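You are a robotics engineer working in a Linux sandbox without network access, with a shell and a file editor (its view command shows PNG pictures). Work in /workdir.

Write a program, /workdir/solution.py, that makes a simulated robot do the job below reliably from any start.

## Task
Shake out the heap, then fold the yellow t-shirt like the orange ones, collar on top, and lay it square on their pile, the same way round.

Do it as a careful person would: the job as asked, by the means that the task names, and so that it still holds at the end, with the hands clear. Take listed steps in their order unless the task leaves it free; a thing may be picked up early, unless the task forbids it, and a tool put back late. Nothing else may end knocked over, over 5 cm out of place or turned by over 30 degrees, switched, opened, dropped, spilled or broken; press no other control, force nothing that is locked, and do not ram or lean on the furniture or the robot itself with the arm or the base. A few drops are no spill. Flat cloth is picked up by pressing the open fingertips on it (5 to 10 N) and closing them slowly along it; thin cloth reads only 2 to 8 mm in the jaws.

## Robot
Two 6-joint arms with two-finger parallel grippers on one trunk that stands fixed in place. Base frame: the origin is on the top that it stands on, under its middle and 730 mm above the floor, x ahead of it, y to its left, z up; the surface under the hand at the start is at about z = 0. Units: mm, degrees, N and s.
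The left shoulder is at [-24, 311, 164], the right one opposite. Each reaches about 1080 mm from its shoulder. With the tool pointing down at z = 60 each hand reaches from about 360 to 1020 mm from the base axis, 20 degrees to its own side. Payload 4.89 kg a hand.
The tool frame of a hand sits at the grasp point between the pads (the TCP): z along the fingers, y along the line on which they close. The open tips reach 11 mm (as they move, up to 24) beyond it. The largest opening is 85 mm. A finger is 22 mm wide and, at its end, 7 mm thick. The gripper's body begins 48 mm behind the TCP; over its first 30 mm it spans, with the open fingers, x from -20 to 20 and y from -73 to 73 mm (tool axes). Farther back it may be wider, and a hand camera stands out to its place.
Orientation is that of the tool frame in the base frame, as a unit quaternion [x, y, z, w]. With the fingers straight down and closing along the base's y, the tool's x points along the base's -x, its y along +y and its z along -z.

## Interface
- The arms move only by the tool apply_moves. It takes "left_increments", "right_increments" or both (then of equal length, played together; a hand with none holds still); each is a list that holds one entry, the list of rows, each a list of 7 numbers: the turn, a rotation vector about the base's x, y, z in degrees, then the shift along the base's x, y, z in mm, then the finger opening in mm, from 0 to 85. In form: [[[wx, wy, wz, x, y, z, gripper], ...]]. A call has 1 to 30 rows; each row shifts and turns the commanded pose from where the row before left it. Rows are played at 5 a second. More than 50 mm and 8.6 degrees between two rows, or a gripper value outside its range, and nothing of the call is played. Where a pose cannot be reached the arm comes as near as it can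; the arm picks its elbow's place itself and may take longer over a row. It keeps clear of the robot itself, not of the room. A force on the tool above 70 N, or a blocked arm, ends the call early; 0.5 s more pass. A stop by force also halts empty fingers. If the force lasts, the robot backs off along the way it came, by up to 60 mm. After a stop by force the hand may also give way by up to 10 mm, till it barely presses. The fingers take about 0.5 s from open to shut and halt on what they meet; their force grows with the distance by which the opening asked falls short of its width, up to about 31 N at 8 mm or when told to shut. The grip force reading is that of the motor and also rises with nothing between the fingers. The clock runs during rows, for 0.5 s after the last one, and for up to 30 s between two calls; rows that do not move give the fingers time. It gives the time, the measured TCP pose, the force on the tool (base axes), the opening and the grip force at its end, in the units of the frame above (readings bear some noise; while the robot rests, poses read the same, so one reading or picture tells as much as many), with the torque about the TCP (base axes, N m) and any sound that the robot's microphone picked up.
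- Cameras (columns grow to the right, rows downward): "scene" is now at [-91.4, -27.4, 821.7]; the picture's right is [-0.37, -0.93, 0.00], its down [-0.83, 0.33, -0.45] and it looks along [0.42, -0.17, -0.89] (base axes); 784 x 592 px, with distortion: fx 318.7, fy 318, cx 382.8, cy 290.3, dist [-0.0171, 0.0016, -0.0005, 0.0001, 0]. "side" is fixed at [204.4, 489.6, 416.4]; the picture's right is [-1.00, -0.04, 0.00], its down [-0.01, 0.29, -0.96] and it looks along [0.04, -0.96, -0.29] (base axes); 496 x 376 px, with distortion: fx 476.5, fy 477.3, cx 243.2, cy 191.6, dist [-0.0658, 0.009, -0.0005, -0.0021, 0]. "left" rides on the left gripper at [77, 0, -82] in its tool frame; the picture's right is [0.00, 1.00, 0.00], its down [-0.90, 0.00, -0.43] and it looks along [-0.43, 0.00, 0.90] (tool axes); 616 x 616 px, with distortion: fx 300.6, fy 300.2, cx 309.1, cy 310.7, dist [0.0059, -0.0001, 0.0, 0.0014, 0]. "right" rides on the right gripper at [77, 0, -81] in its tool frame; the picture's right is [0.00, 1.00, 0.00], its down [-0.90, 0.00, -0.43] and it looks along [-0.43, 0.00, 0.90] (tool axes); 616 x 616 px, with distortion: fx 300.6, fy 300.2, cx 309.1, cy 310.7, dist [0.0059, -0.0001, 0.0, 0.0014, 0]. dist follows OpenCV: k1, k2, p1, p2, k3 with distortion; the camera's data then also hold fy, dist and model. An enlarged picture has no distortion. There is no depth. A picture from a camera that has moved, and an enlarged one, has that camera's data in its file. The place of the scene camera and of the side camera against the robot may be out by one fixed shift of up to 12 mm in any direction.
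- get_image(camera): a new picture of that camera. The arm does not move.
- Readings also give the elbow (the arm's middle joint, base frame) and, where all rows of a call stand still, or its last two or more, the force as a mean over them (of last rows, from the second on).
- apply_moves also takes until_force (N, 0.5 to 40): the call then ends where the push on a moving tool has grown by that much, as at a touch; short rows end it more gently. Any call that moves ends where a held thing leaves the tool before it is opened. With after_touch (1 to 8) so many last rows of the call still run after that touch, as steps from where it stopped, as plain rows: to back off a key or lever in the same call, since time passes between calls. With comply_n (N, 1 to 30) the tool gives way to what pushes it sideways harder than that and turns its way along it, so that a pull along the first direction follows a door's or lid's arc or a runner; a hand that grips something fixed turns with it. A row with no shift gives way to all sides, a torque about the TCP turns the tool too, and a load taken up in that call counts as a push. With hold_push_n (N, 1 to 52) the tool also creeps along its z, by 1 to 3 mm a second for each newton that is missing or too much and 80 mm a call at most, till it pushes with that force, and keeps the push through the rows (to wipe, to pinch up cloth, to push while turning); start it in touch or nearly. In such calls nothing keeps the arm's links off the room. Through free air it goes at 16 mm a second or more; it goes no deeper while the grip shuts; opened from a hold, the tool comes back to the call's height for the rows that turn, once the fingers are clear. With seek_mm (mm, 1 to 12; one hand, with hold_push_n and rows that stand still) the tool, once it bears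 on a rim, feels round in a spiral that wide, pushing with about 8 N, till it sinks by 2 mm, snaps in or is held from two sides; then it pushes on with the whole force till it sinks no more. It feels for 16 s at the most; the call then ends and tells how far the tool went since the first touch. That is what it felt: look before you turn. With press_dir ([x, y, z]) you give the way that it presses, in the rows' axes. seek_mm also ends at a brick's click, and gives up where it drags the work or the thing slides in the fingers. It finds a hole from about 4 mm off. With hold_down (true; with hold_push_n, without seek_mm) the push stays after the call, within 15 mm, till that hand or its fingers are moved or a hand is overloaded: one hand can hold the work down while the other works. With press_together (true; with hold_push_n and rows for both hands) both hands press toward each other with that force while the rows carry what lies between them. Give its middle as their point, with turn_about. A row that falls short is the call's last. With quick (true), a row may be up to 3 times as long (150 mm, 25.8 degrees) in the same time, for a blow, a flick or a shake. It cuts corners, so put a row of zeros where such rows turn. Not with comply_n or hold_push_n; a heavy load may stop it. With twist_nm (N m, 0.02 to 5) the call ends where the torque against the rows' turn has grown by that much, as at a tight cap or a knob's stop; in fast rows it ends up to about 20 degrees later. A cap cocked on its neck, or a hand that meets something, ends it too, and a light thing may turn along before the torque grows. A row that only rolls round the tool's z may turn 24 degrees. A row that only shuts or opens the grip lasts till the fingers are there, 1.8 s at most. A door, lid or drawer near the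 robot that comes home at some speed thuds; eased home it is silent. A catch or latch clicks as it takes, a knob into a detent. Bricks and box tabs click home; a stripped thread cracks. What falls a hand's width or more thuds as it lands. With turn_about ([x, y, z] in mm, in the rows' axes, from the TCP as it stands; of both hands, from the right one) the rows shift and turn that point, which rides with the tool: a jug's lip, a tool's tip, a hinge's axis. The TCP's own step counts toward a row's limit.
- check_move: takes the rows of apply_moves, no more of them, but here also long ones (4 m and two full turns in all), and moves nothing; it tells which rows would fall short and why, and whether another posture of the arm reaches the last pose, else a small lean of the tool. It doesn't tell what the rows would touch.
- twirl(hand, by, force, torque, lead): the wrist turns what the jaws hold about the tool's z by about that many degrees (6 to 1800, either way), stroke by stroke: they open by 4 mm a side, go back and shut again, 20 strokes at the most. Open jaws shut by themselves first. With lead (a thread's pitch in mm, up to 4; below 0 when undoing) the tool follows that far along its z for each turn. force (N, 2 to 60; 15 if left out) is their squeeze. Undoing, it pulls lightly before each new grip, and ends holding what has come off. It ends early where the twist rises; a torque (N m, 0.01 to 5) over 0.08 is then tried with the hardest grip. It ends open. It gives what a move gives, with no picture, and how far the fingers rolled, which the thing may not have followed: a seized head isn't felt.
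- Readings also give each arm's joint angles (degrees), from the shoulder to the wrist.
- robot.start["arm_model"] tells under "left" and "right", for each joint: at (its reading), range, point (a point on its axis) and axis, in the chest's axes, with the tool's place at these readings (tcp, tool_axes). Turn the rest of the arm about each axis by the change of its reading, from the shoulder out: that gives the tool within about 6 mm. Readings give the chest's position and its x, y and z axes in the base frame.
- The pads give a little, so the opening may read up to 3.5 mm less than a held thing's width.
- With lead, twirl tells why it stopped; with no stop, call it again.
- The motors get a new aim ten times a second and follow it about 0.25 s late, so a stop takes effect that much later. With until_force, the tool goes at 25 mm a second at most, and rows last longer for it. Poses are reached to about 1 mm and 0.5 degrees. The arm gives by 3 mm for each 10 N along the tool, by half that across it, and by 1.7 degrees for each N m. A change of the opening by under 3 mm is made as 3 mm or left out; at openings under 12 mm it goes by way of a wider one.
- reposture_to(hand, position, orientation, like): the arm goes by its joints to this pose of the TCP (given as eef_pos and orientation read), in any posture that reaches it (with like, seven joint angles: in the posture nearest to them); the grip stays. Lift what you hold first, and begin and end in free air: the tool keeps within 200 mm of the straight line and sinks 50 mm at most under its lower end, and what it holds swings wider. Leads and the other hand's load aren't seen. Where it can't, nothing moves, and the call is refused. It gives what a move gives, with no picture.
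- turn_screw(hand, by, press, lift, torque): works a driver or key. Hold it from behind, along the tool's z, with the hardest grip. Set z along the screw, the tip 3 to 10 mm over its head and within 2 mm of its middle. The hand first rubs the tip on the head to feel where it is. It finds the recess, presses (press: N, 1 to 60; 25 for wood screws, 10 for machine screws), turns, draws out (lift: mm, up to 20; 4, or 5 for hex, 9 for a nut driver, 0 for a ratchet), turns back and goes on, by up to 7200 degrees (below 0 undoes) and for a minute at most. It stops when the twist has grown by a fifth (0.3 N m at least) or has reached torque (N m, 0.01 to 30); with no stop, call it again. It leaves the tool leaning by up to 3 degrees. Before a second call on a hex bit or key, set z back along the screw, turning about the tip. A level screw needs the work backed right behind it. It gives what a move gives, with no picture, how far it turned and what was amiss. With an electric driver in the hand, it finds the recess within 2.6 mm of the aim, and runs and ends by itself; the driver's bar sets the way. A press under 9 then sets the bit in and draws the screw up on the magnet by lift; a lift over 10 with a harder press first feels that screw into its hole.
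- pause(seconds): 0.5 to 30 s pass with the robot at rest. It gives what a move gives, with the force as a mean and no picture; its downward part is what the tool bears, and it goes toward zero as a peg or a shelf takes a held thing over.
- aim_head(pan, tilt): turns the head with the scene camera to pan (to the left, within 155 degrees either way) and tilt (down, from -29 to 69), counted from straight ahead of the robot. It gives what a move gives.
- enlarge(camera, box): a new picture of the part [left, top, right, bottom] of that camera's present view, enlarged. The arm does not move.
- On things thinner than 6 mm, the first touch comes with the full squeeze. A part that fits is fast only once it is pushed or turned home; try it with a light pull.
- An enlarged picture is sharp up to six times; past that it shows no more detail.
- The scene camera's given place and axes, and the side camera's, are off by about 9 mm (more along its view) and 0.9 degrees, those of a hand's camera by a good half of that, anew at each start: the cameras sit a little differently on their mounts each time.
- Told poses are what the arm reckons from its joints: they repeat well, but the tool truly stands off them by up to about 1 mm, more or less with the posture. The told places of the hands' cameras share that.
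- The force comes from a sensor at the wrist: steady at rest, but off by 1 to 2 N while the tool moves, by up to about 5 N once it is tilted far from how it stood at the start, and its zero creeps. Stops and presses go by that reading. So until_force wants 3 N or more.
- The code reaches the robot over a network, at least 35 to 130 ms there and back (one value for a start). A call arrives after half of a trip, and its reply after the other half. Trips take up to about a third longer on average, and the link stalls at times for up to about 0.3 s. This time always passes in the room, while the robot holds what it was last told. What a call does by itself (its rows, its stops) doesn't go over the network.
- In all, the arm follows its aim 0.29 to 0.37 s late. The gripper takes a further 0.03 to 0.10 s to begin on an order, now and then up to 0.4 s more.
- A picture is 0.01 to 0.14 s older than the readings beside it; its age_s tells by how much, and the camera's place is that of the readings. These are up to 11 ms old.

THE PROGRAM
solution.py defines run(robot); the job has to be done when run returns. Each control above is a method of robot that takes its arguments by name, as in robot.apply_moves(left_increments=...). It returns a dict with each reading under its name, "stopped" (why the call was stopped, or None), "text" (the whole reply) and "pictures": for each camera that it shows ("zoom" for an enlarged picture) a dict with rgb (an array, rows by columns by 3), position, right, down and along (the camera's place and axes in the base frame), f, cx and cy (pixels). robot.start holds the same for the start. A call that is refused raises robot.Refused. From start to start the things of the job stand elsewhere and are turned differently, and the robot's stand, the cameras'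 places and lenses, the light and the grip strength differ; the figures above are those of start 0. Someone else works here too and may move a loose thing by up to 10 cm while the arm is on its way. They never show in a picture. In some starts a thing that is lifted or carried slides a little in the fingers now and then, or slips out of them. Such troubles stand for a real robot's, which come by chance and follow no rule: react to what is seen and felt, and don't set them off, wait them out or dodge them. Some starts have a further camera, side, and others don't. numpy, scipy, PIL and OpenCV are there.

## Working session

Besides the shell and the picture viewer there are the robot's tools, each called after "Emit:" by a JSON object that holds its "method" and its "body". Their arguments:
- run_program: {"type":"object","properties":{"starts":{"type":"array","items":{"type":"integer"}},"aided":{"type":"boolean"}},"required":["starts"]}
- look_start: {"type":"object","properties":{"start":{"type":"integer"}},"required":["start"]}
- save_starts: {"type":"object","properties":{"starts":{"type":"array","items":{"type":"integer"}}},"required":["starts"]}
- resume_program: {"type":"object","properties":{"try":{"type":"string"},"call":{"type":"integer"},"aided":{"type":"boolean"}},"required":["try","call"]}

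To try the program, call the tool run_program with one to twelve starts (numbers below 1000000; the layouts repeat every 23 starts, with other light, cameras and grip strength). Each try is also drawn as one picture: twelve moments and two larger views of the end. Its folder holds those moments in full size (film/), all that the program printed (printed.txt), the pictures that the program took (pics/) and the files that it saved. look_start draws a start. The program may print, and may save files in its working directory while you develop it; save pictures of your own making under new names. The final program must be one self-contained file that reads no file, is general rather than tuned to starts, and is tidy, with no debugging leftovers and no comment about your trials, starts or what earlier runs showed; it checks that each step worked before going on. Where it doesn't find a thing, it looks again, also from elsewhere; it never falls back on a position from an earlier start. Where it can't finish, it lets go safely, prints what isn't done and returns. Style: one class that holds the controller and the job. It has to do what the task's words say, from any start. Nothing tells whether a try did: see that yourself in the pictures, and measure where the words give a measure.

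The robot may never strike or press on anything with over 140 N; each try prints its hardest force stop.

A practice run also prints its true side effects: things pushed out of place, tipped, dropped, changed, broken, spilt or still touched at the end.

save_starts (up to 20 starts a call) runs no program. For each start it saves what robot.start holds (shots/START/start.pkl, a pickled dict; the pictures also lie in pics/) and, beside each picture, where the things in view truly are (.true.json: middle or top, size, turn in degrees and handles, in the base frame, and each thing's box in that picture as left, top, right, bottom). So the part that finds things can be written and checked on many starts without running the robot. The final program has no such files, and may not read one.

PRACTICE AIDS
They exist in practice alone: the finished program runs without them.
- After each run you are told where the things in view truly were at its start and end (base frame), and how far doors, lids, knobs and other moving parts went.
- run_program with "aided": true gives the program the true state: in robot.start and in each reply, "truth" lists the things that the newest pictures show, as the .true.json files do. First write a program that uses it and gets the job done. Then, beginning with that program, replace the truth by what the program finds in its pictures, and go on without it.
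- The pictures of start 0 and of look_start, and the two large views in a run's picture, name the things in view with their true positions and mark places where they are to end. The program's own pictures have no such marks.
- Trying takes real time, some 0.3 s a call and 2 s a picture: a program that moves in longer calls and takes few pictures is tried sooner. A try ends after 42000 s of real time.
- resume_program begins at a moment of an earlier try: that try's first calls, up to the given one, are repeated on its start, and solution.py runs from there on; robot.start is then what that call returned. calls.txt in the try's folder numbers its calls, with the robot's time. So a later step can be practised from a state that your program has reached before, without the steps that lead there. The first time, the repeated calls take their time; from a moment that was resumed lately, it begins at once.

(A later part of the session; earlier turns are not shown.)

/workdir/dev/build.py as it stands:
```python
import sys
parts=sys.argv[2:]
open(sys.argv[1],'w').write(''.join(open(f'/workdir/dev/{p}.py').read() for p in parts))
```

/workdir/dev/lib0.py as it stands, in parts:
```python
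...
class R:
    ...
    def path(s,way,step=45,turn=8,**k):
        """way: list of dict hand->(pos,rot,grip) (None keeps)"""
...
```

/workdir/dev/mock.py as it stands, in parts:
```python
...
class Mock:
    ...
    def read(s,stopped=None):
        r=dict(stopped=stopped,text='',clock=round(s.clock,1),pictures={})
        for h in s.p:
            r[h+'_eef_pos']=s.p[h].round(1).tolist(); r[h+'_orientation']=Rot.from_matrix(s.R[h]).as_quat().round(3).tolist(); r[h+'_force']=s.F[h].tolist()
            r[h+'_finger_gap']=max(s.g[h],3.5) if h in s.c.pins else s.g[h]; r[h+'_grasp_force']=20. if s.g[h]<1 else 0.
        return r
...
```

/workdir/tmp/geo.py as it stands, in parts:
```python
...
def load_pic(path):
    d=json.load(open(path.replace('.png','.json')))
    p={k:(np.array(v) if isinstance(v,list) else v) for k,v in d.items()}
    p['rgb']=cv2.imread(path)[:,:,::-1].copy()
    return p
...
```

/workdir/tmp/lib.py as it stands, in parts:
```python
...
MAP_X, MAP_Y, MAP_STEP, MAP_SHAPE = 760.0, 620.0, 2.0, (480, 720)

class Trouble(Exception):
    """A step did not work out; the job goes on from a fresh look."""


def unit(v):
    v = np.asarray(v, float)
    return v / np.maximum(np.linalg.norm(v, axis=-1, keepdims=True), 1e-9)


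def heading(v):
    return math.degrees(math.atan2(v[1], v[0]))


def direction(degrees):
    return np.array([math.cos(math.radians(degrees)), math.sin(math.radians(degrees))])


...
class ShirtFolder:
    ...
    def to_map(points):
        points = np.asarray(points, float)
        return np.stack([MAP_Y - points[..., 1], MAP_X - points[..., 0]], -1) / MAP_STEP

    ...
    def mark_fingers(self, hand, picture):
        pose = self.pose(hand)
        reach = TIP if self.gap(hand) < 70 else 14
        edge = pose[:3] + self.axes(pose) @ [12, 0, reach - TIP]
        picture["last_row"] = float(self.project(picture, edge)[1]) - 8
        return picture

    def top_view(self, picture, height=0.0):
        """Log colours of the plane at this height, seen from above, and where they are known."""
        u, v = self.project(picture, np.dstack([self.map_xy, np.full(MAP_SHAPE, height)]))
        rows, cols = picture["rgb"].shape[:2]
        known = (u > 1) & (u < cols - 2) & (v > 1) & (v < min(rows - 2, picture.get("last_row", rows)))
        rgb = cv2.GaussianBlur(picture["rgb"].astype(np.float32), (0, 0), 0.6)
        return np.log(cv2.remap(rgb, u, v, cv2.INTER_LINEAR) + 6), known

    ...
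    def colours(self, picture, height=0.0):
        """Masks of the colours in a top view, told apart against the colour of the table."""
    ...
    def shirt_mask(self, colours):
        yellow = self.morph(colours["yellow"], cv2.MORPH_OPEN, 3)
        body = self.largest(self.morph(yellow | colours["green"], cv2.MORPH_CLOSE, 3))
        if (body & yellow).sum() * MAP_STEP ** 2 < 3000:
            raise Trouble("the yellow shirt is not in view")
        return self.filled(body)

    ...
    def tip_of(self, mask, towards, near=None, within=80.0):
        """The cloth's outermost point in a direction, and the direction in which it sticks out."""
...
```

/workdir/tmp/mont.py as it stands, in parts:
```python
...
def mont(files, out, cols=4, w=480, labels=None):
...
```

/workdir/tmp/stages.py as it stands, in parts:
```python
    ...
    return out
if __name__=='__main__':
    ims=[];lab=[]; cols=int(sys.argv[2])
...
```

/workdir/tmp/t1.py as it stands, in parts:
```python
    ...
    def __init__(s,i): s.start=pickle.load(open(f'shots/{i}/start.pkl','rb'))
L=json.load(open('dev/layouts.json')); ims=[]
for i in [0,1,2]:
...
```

View /workdir/tmp/m1.png

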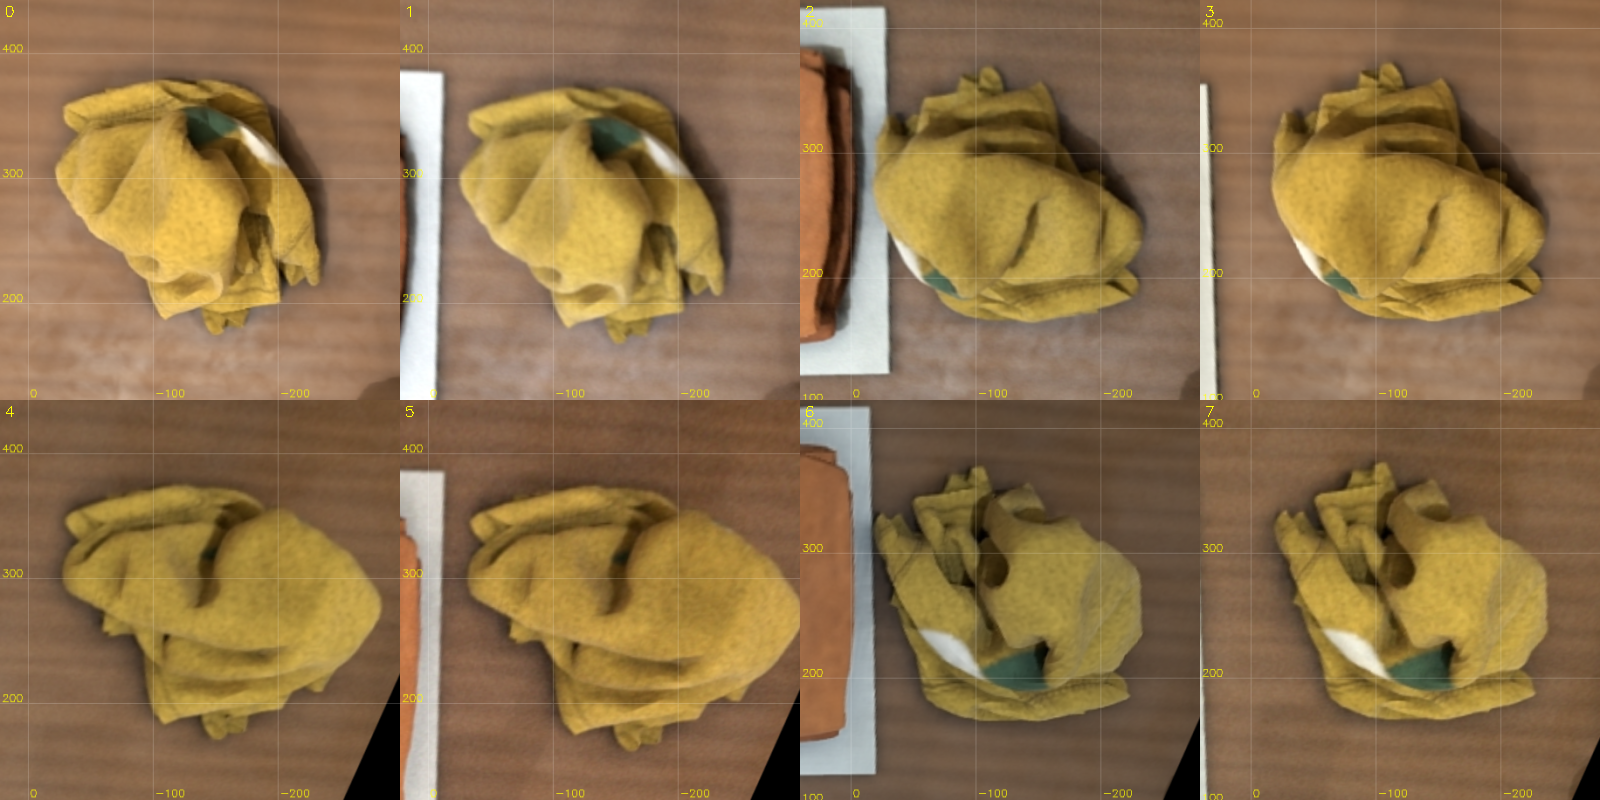

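```bash
cd /workdir; python3 - <<'E'
s=open('dev/head.py').read()
s=s.replace('''

class Trouble''','''
# The flat shirt, mm: across from its middle line and along from the hem. Half of the outline and its corners.
PATTERN = np.array([(0, 0), (168, 0), (175, 286), (216, 266), (279, 352), (220, 400), (156, 436),
                    (74, 468), (60, 481), (0, 471)], float)
CORNERS = {"hem": (PATTERN[1], (0.7, -0.7)), "sleeve": (PATTERN[4], (1.0, 0.1))}


class Trouble''')
s+='''
'''
open('dev/head.py','w').write(s.rstrip('\n')+'\n\n\n')
E
cat > dev/match.py <<'E'
    # ---------------------------------------------------------------- the shirt's pattern

    @staticmethod
    def frame(origin, angle):
        """Origin and the rows across, along of a shirt whose collar points to this heading."""
        return np.asarray(origin, float), np.stack([direction(angle - 90), direction(angle)])

    @staticmethod
    def pattern_outline(spacing=6.0):
        """Points round the flat shirt and their outward normals."""
        corners = np.vstack([PATTERN, PATTERN[-2:0:-1] * [-1, 1]])
        points, normals = [], []
        for a, b in zip(corners, np.roll(corners, -1, 0)):
            count = round(np.linalg.norm(b - a) / spacing)
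            points.extend(a + np.outer((np.arange(count) + 0.5) / count, b - a))
            normals.extend([unit([b[1] - a[1], a[0] - b[0]])] * count)
        return np.array(points), np.array(normals)

    @staticmethod
    def kinks(line, span):
        """Corners of a closed line and the directions in which they point."""
        back, ahead = unit(np.roll(line, span, 0) - line), unit(np.roll(line, -span, 0) - line)
        sharp = (back * ahead).sum(1)
        peaks = (sharp > -0.75) & (sharp == ndimage.maximum_filter1d(sharp, span + 3, mode="wrap"))
        return line[peaks], -unit(back + ahead)[peaks]

    def match_pattern(self, mask):
        """Where the flat shirt's outline runs along most of the outline that is seen."""
        inside = mask.astype(np.uint8)
        distance = MAP_STEP * (cv2.distanceTransform(1 - inside, cv2.DIST_L2, 5) - cv2.distanceTransform(inside, cv2.DIST_L2, 5))
        distance = cv2.GaussianBlur(distance, (0, 0), 1.2)
        slope = -unit(np.stack(np.gradient(distance), -1)) @ [1, 1j]
        outline, normals = self.pattern_outline()
        points, facing = outline @ [1, 1j], normals @ [1, 1j]
        own, own_way = (a @ [1, 1j] for a in self.kinks(outline, 4))
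        seen, seen_way = (a @ [1, 1j] for a in self.kinks(self.outline(mask), 11))
        if not len(seen):
            return None
        turn = (seen_way[:, None, None] / own_way[:, None] * np.exp([-0.2j, 0.2j])).reshape(-1, 1)
        pivot = np.repeat(seen, 2 * len(own))[:, None]
        local = points - np.tile(np.repeat(own, 2), len(seen))[:, None]
        for width, reach in ((14, 110), (12, 160), (12, 250), (10, 600), (8, 600), (7, 600), (7, 600)):
            arm = turn * local
            cells = np.rint(self.to_map(np.stack([(pivot + arm).real, (pivot + arm).imag], -1))).astype(int)
            cells = np.clip(cells[..., 1], 0, MAP_SHAPE[0] - 1), np.clip(cells[..., 0], 0, MAP_SHAPE[1] - 1)
            error, normal = distance[cells], turn * facing
            fits = ((slope[cells] * normal.conj()).real > 0.85) * np.exp(-(error / width) ** 2) * (np.abs(local) < reach)
            rates = np.stack([normal.real, normal.imag, (1j * arm * normal.conj()).real / 100], -1)
            weighted = np.swapaxes(rates * fits[..., None], 1, 2)
            step = -np.linalg.solve(weighted @ rates + 0.3 * np.eye(3), weighted @ error[..., None])
            pivot, turn = pivot + step[:, 0] + 1j * step[:, 1], turn * np.exp(0.01j * step[:, 2])
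        origin = pivot + turn * (local[:, :1] - points[0])
        cloth = (self.map_xy[::8, ::8][mask[::8, ::8]] @ [1, 1j] - origin) / turn
        across, along = np.abs(cloth.real), cloth.imag
        covered = ((along > -10) & (along < 495 - 0.5 * np.maximum(across - 70, 0))
                   & (across < np.where(along > 260, 285, 185))).mean(1)
        scores = 6 * fits @ np.where(outline[:, 1] > 255, 1.3, 0.7) + 500 * (covered - 1)
        best = scores.argmax()
        return dict(frame=self.frame([origin[best, 0].real, origin[best, 0].imag], np.angle(turn[best, 0], deg=True) + 90),
                    score=scores[best], points=outline, fits=fits[best] > 0.3)

    @staticmethod
    def agreement(match, low, high):
        """The share of the pattern's outline within a box that is seen in its place."""
        low, high = np.minimum(low, high), np.maximum(low, high)
        return match["fits"][((match["points"] >= low) & (match["points"] <= high)).all(1)].mean()

    def find_corners(self, mask, match):
        """Hem corners and sleeve tips that stick out near their places: (kind, side) -> (tip, way out, how clean)."""
        origin, axes = match["frame"]
        found = {}
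        for kind, (place, way) in CORNERS.items():
            for side in (-1, 1):
                local = place * [side, 1]
                expected, outward = origin + local @ axes, unit(np.multiply(way, [side, 1]) @ axes)
                tip, out = self.tip_of(mask, outward, expected, 45.0)
                cloth = self.map_xy[mask] - tip
                fill = (np.linalg.norm(cloth, axis=1) < 40).sum() * MAP_STEP ** 2 / (math.pi * 40 ** 2)
                miss = np.linalg.norm(tip - expected)
                if miss < 75 and fill < 0.4:
                    found[kind, side] = tip, out, self.agreement(match, local - 90, local + 90) - miss / 150
        return found

E
python3 dev/build.py tmp/lib.py head ctl survey match; cat > tmp/t2.py <<'E'
import sys,pickle,json,time,glob; sys.path[:0]=['tmp','dev']
from lib import *; from geo import load_pic,ortho; from mont import mont
class Fake:
    def __init__(s,i): s.start=pickle.load(open(f'shots/0/start.pkl','rb'))
L=json.load(open('dev/layouts.json'))
def show(path,last=430,crop=(slice(40,360),slice(230,660))):
    f=ShirtFolder(Fake(0)); i=int(path.split('start')[1].split('/')[0]); f.wall_x,f.wall_y=L[str(i%23)]['wall']
    p=load_pic(path); p['last_row']=last
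    im=np.clip(np.exp(f.top_view(p,5.)[0])-6,0,255).astype(np.uint8)[:,:,::-1].copy()
    try: mask=f.shirt_mask(f.colours(p,5.))
    except Trouble: return im[crop],'none'
    t=time.time(); m=f.match_pattern(mask); C=f.find_corners(mask,m); t=time.time()-t
    o,A=m['frame']
    for q,ok in zip(f.to_map(o+m['points']@A),m['fits']): cv2.circle(im,tuple(q.round().astype(int).tolist()),1,(0,255,0) if ok else (0,0,255),-1)
    for (k,s),(tip,out,c) in C.items():
        q=tuple(f.to_map(tip).astype(int).tolist()); cv2.circle(im,q,5,(255,0,0) if k=='sleeve' else (255,0,255),2); cv2.putText(im,f'{c:.1f}',(q[0]+6,q[1]),0,0.45,(255,255,255),1)
    return im[crop],f"{i} {path[-12:-4]} {m['score']:.0f} {t:.2f}s"
if __name__=='__main__':
    R=[show(f'runs/006_start{a}/pics/{b:03d}_left.png') for a,b in [(5,29),(6,29),(9,28),(10,28),(12,28),(13,28),(2,34),(3,36),(7,36),(22,35),(6,43),(6,55),(9,42),(10,42),(10,54),(12,42),(12,55),(2,47),(3,49),(7,50),(7,63),(13,42),(13,54),(6,9),(2,17),(22,17),(7,25),(6,17),(3,9),(22,25)]]
    mont([a for a,b in R],'tmp/m1.png',5,380,[b for a,b in R])
E
python3 tmp/t2.py
```

```text
(no output)
```

View /workdir/tmp/m1.png

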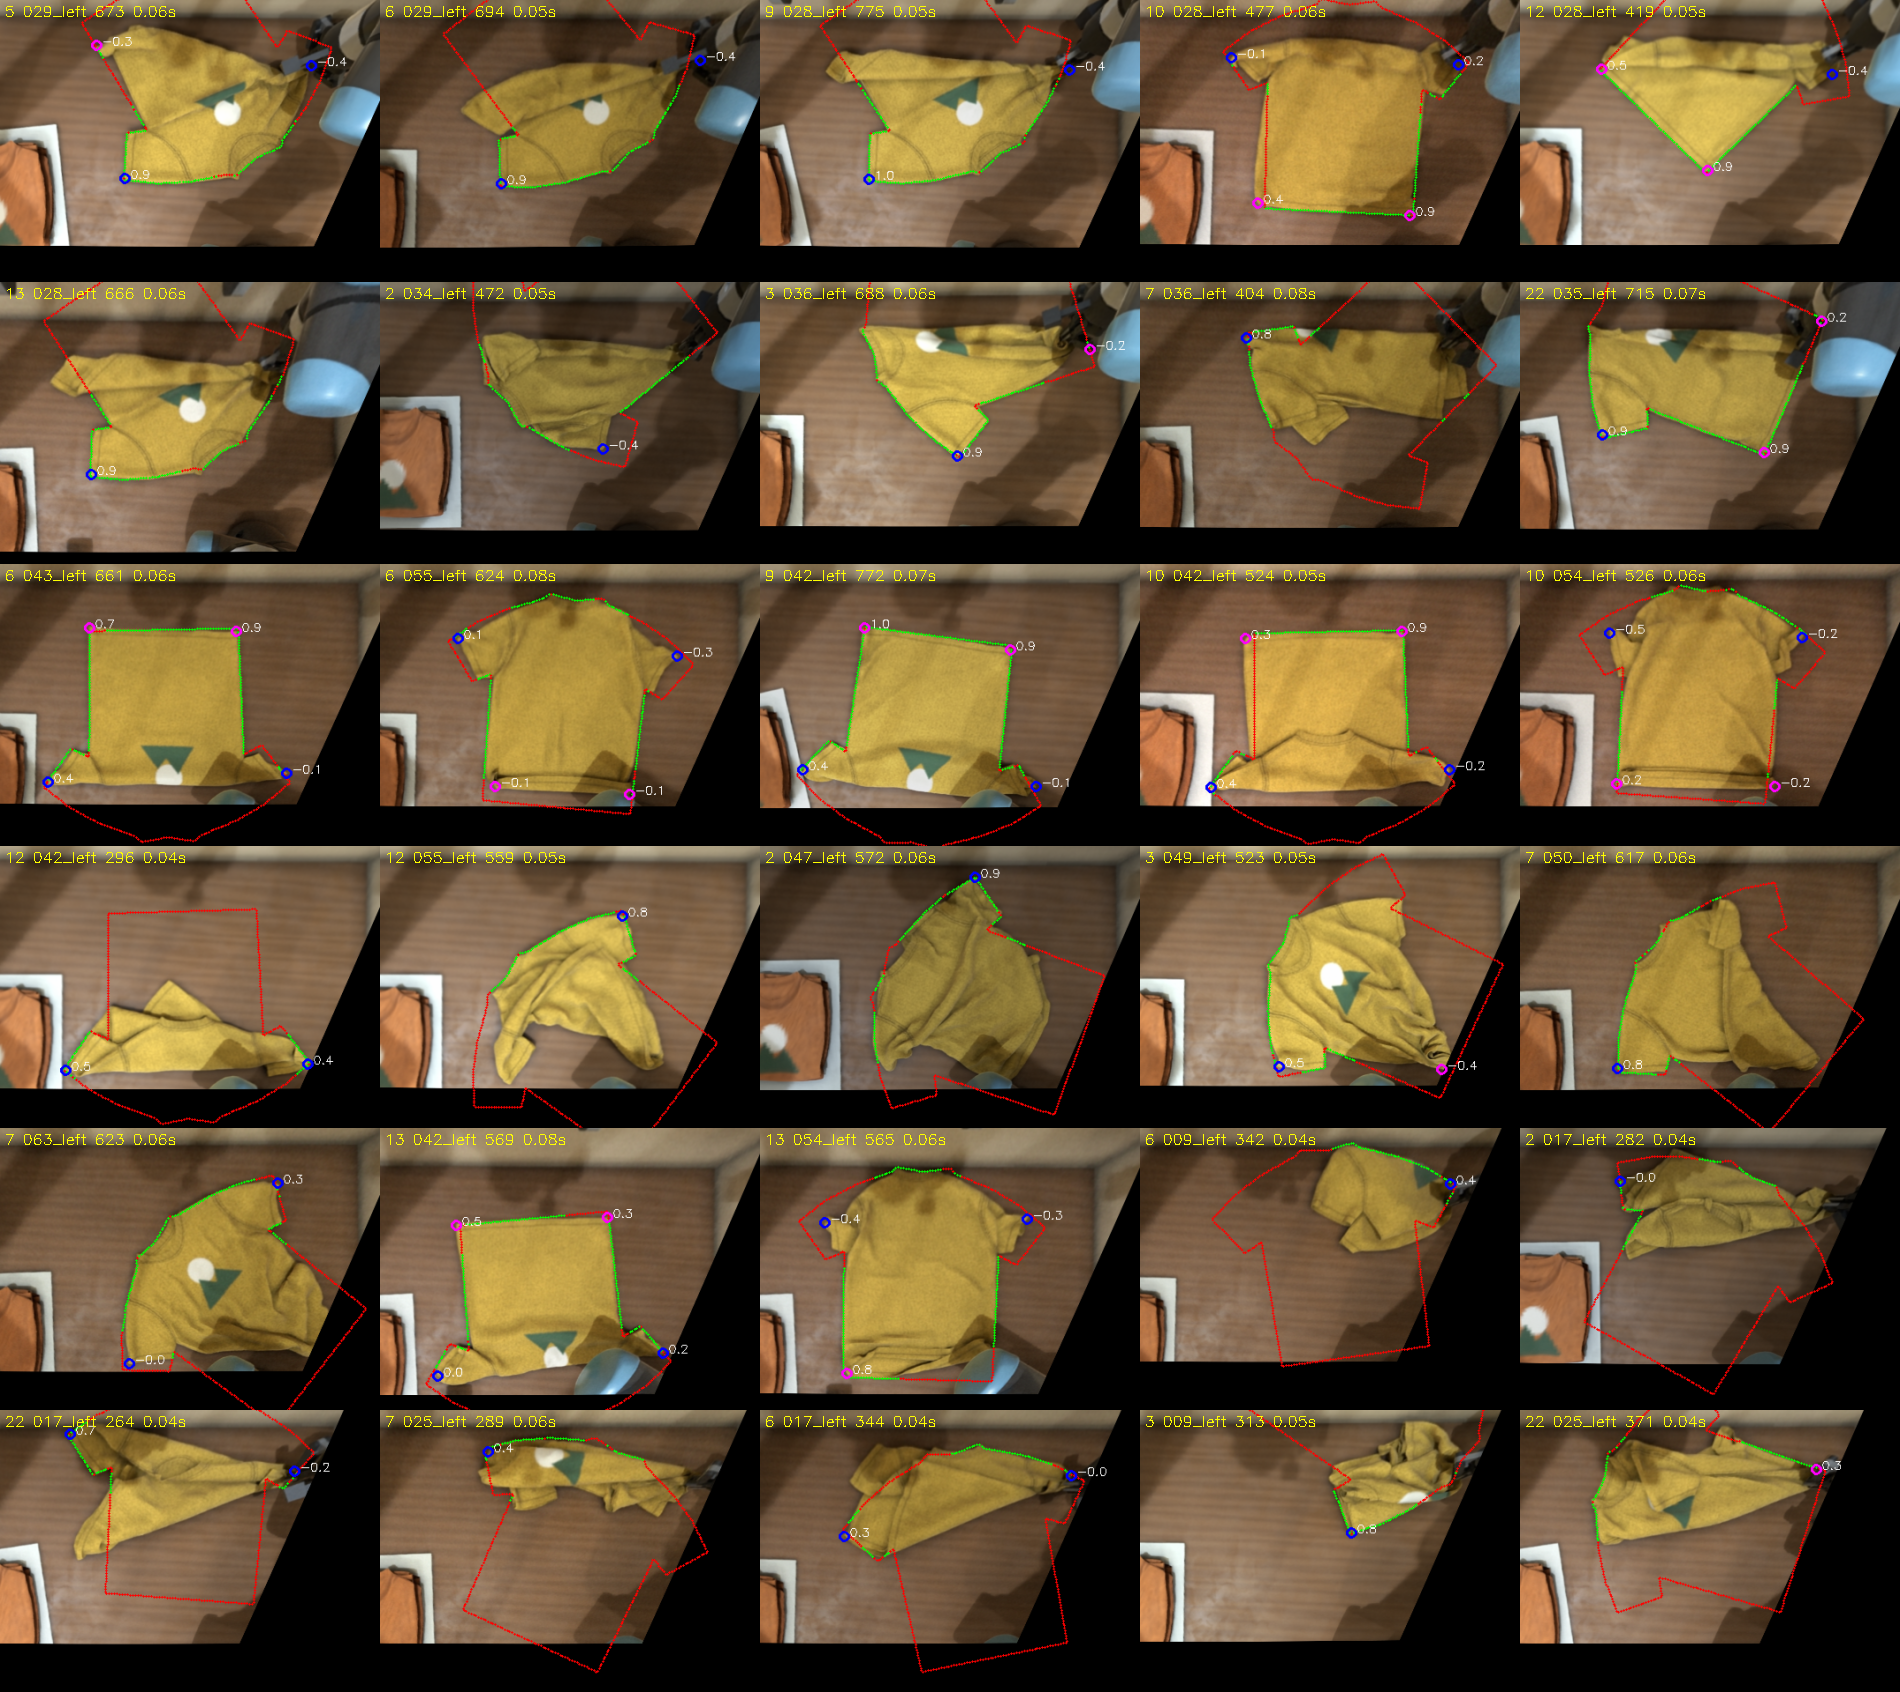

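```bash
cd /workdir; ls -la . dev tmp | head -120
```

```text
.:
total 72
drwxr-xr-x  8 agent agent  4096 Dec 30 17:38 .
drwxr-xr-x 22 root  root   4096 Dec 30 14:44 ..
drwxr-xr-x  2 agent agent  4096 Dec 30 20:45 dev
drwxr-xr-x  2 agent agent  4096 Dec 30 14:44 pics
drwxr-xr-x 28 agent agent  4096 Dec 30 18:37 runs
drwxr-xr-x 28 agent agent  4096 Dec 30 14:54 shots
-rw-r--r--  1 agent agent 33769 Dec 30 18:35 solution.py
drwxr-xr-x  3 agent agent  4096 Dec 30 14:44 start0
drwxr-xr-x  9 agent agent  4096 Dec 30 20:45 tmp

dev:
total 96
drwxr-xr-x 2 agent agent  4096 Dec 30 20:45 .
drwxr-xr-x 8 agent agent  4096 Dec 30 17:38 ..
-rw-r--r-- 1 agent agent   119 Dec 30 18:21 build.py
-rw-r--r-- 1 agent agent 20122 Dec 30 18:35 ctl.py
-rw-r--r-- 1 agent agent   584 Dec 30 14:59 e1.py
-rw-r--r-- 1 agent agent  1911 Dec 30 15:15 e2.py
-rw-r--r-- 1 agent agent  6115 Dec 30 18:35 e3.py
-rw-r--r-- 1 agent agent  1752 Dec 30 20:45 head.py
-rw-r--r-- 1 agent agent   824 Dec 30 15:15 ids.py
-rw-r--r-- 1 agent agent  2218 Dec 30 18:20 layouts.json
-rw-r--r-- 1 agent agent  2666 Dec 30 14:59 lib0.py
-rw-r--r-- 1 agent agent  1418 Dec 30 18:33 log.py
-rw-r--r-- 1 agent agent  5035 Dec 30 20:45 match.py
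-rw-r--r-- 1 agent agent 10921 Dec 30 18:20 mock.py
-rw-r--r-- 1 agent agent   533 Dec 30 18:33 runmock.py
-rw-r--r-- 1 agent agent  3889 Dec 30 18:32 survey.py

tmp:
total 6504
drwxr-xr-x 9 agent agent    4096 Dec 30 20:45 .
drwxr-xr-x 8 agent agent    4096 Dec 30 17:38 ..
-rw-r--r-- 1 agent agent    1775 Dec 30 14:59 geo.py
-rw-r--r-- 1 agent agent   30798 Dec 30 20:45 lib.py
-rw-r--r-- 1 agent agent 3493787 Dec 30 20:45 m1.png
-rw-r--r-- 1 agent agent 3069744 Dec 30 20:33 m2.png
drwxr-xr-x 2 agent agent    4096 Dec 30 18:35 mock0
drwxr-xr-x 2 agent agent    4096 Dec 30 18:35 mock13
drwxr-xr-x 2 agent agent    4096 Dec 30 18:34 mock2
drwxr-xr-x 2 agent agent    4096 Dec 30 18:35 mock22
drwxr-xr-x 2 agent agent    4096 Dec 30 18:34 mock5
drwxr-xr-x 2 agent agent    4096 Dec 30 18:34 mock7
drwxr-xr-x 2 agent agent    4096 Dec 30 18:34 mock9
-rw-r--r-- 1 agent agent     761 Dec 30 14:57 mont.py
-rw-r--r-- 1 agent agent     278 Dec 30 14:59 o1.py
-rw-r--r-- 1 agent agent    1097 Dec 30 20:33 stages.py
-rw-r--r-- 1 agent agent    1763 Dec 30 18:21 t1.py
-rw-r--r-- 1 agent agent    1566 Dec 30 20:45 t2.py
```

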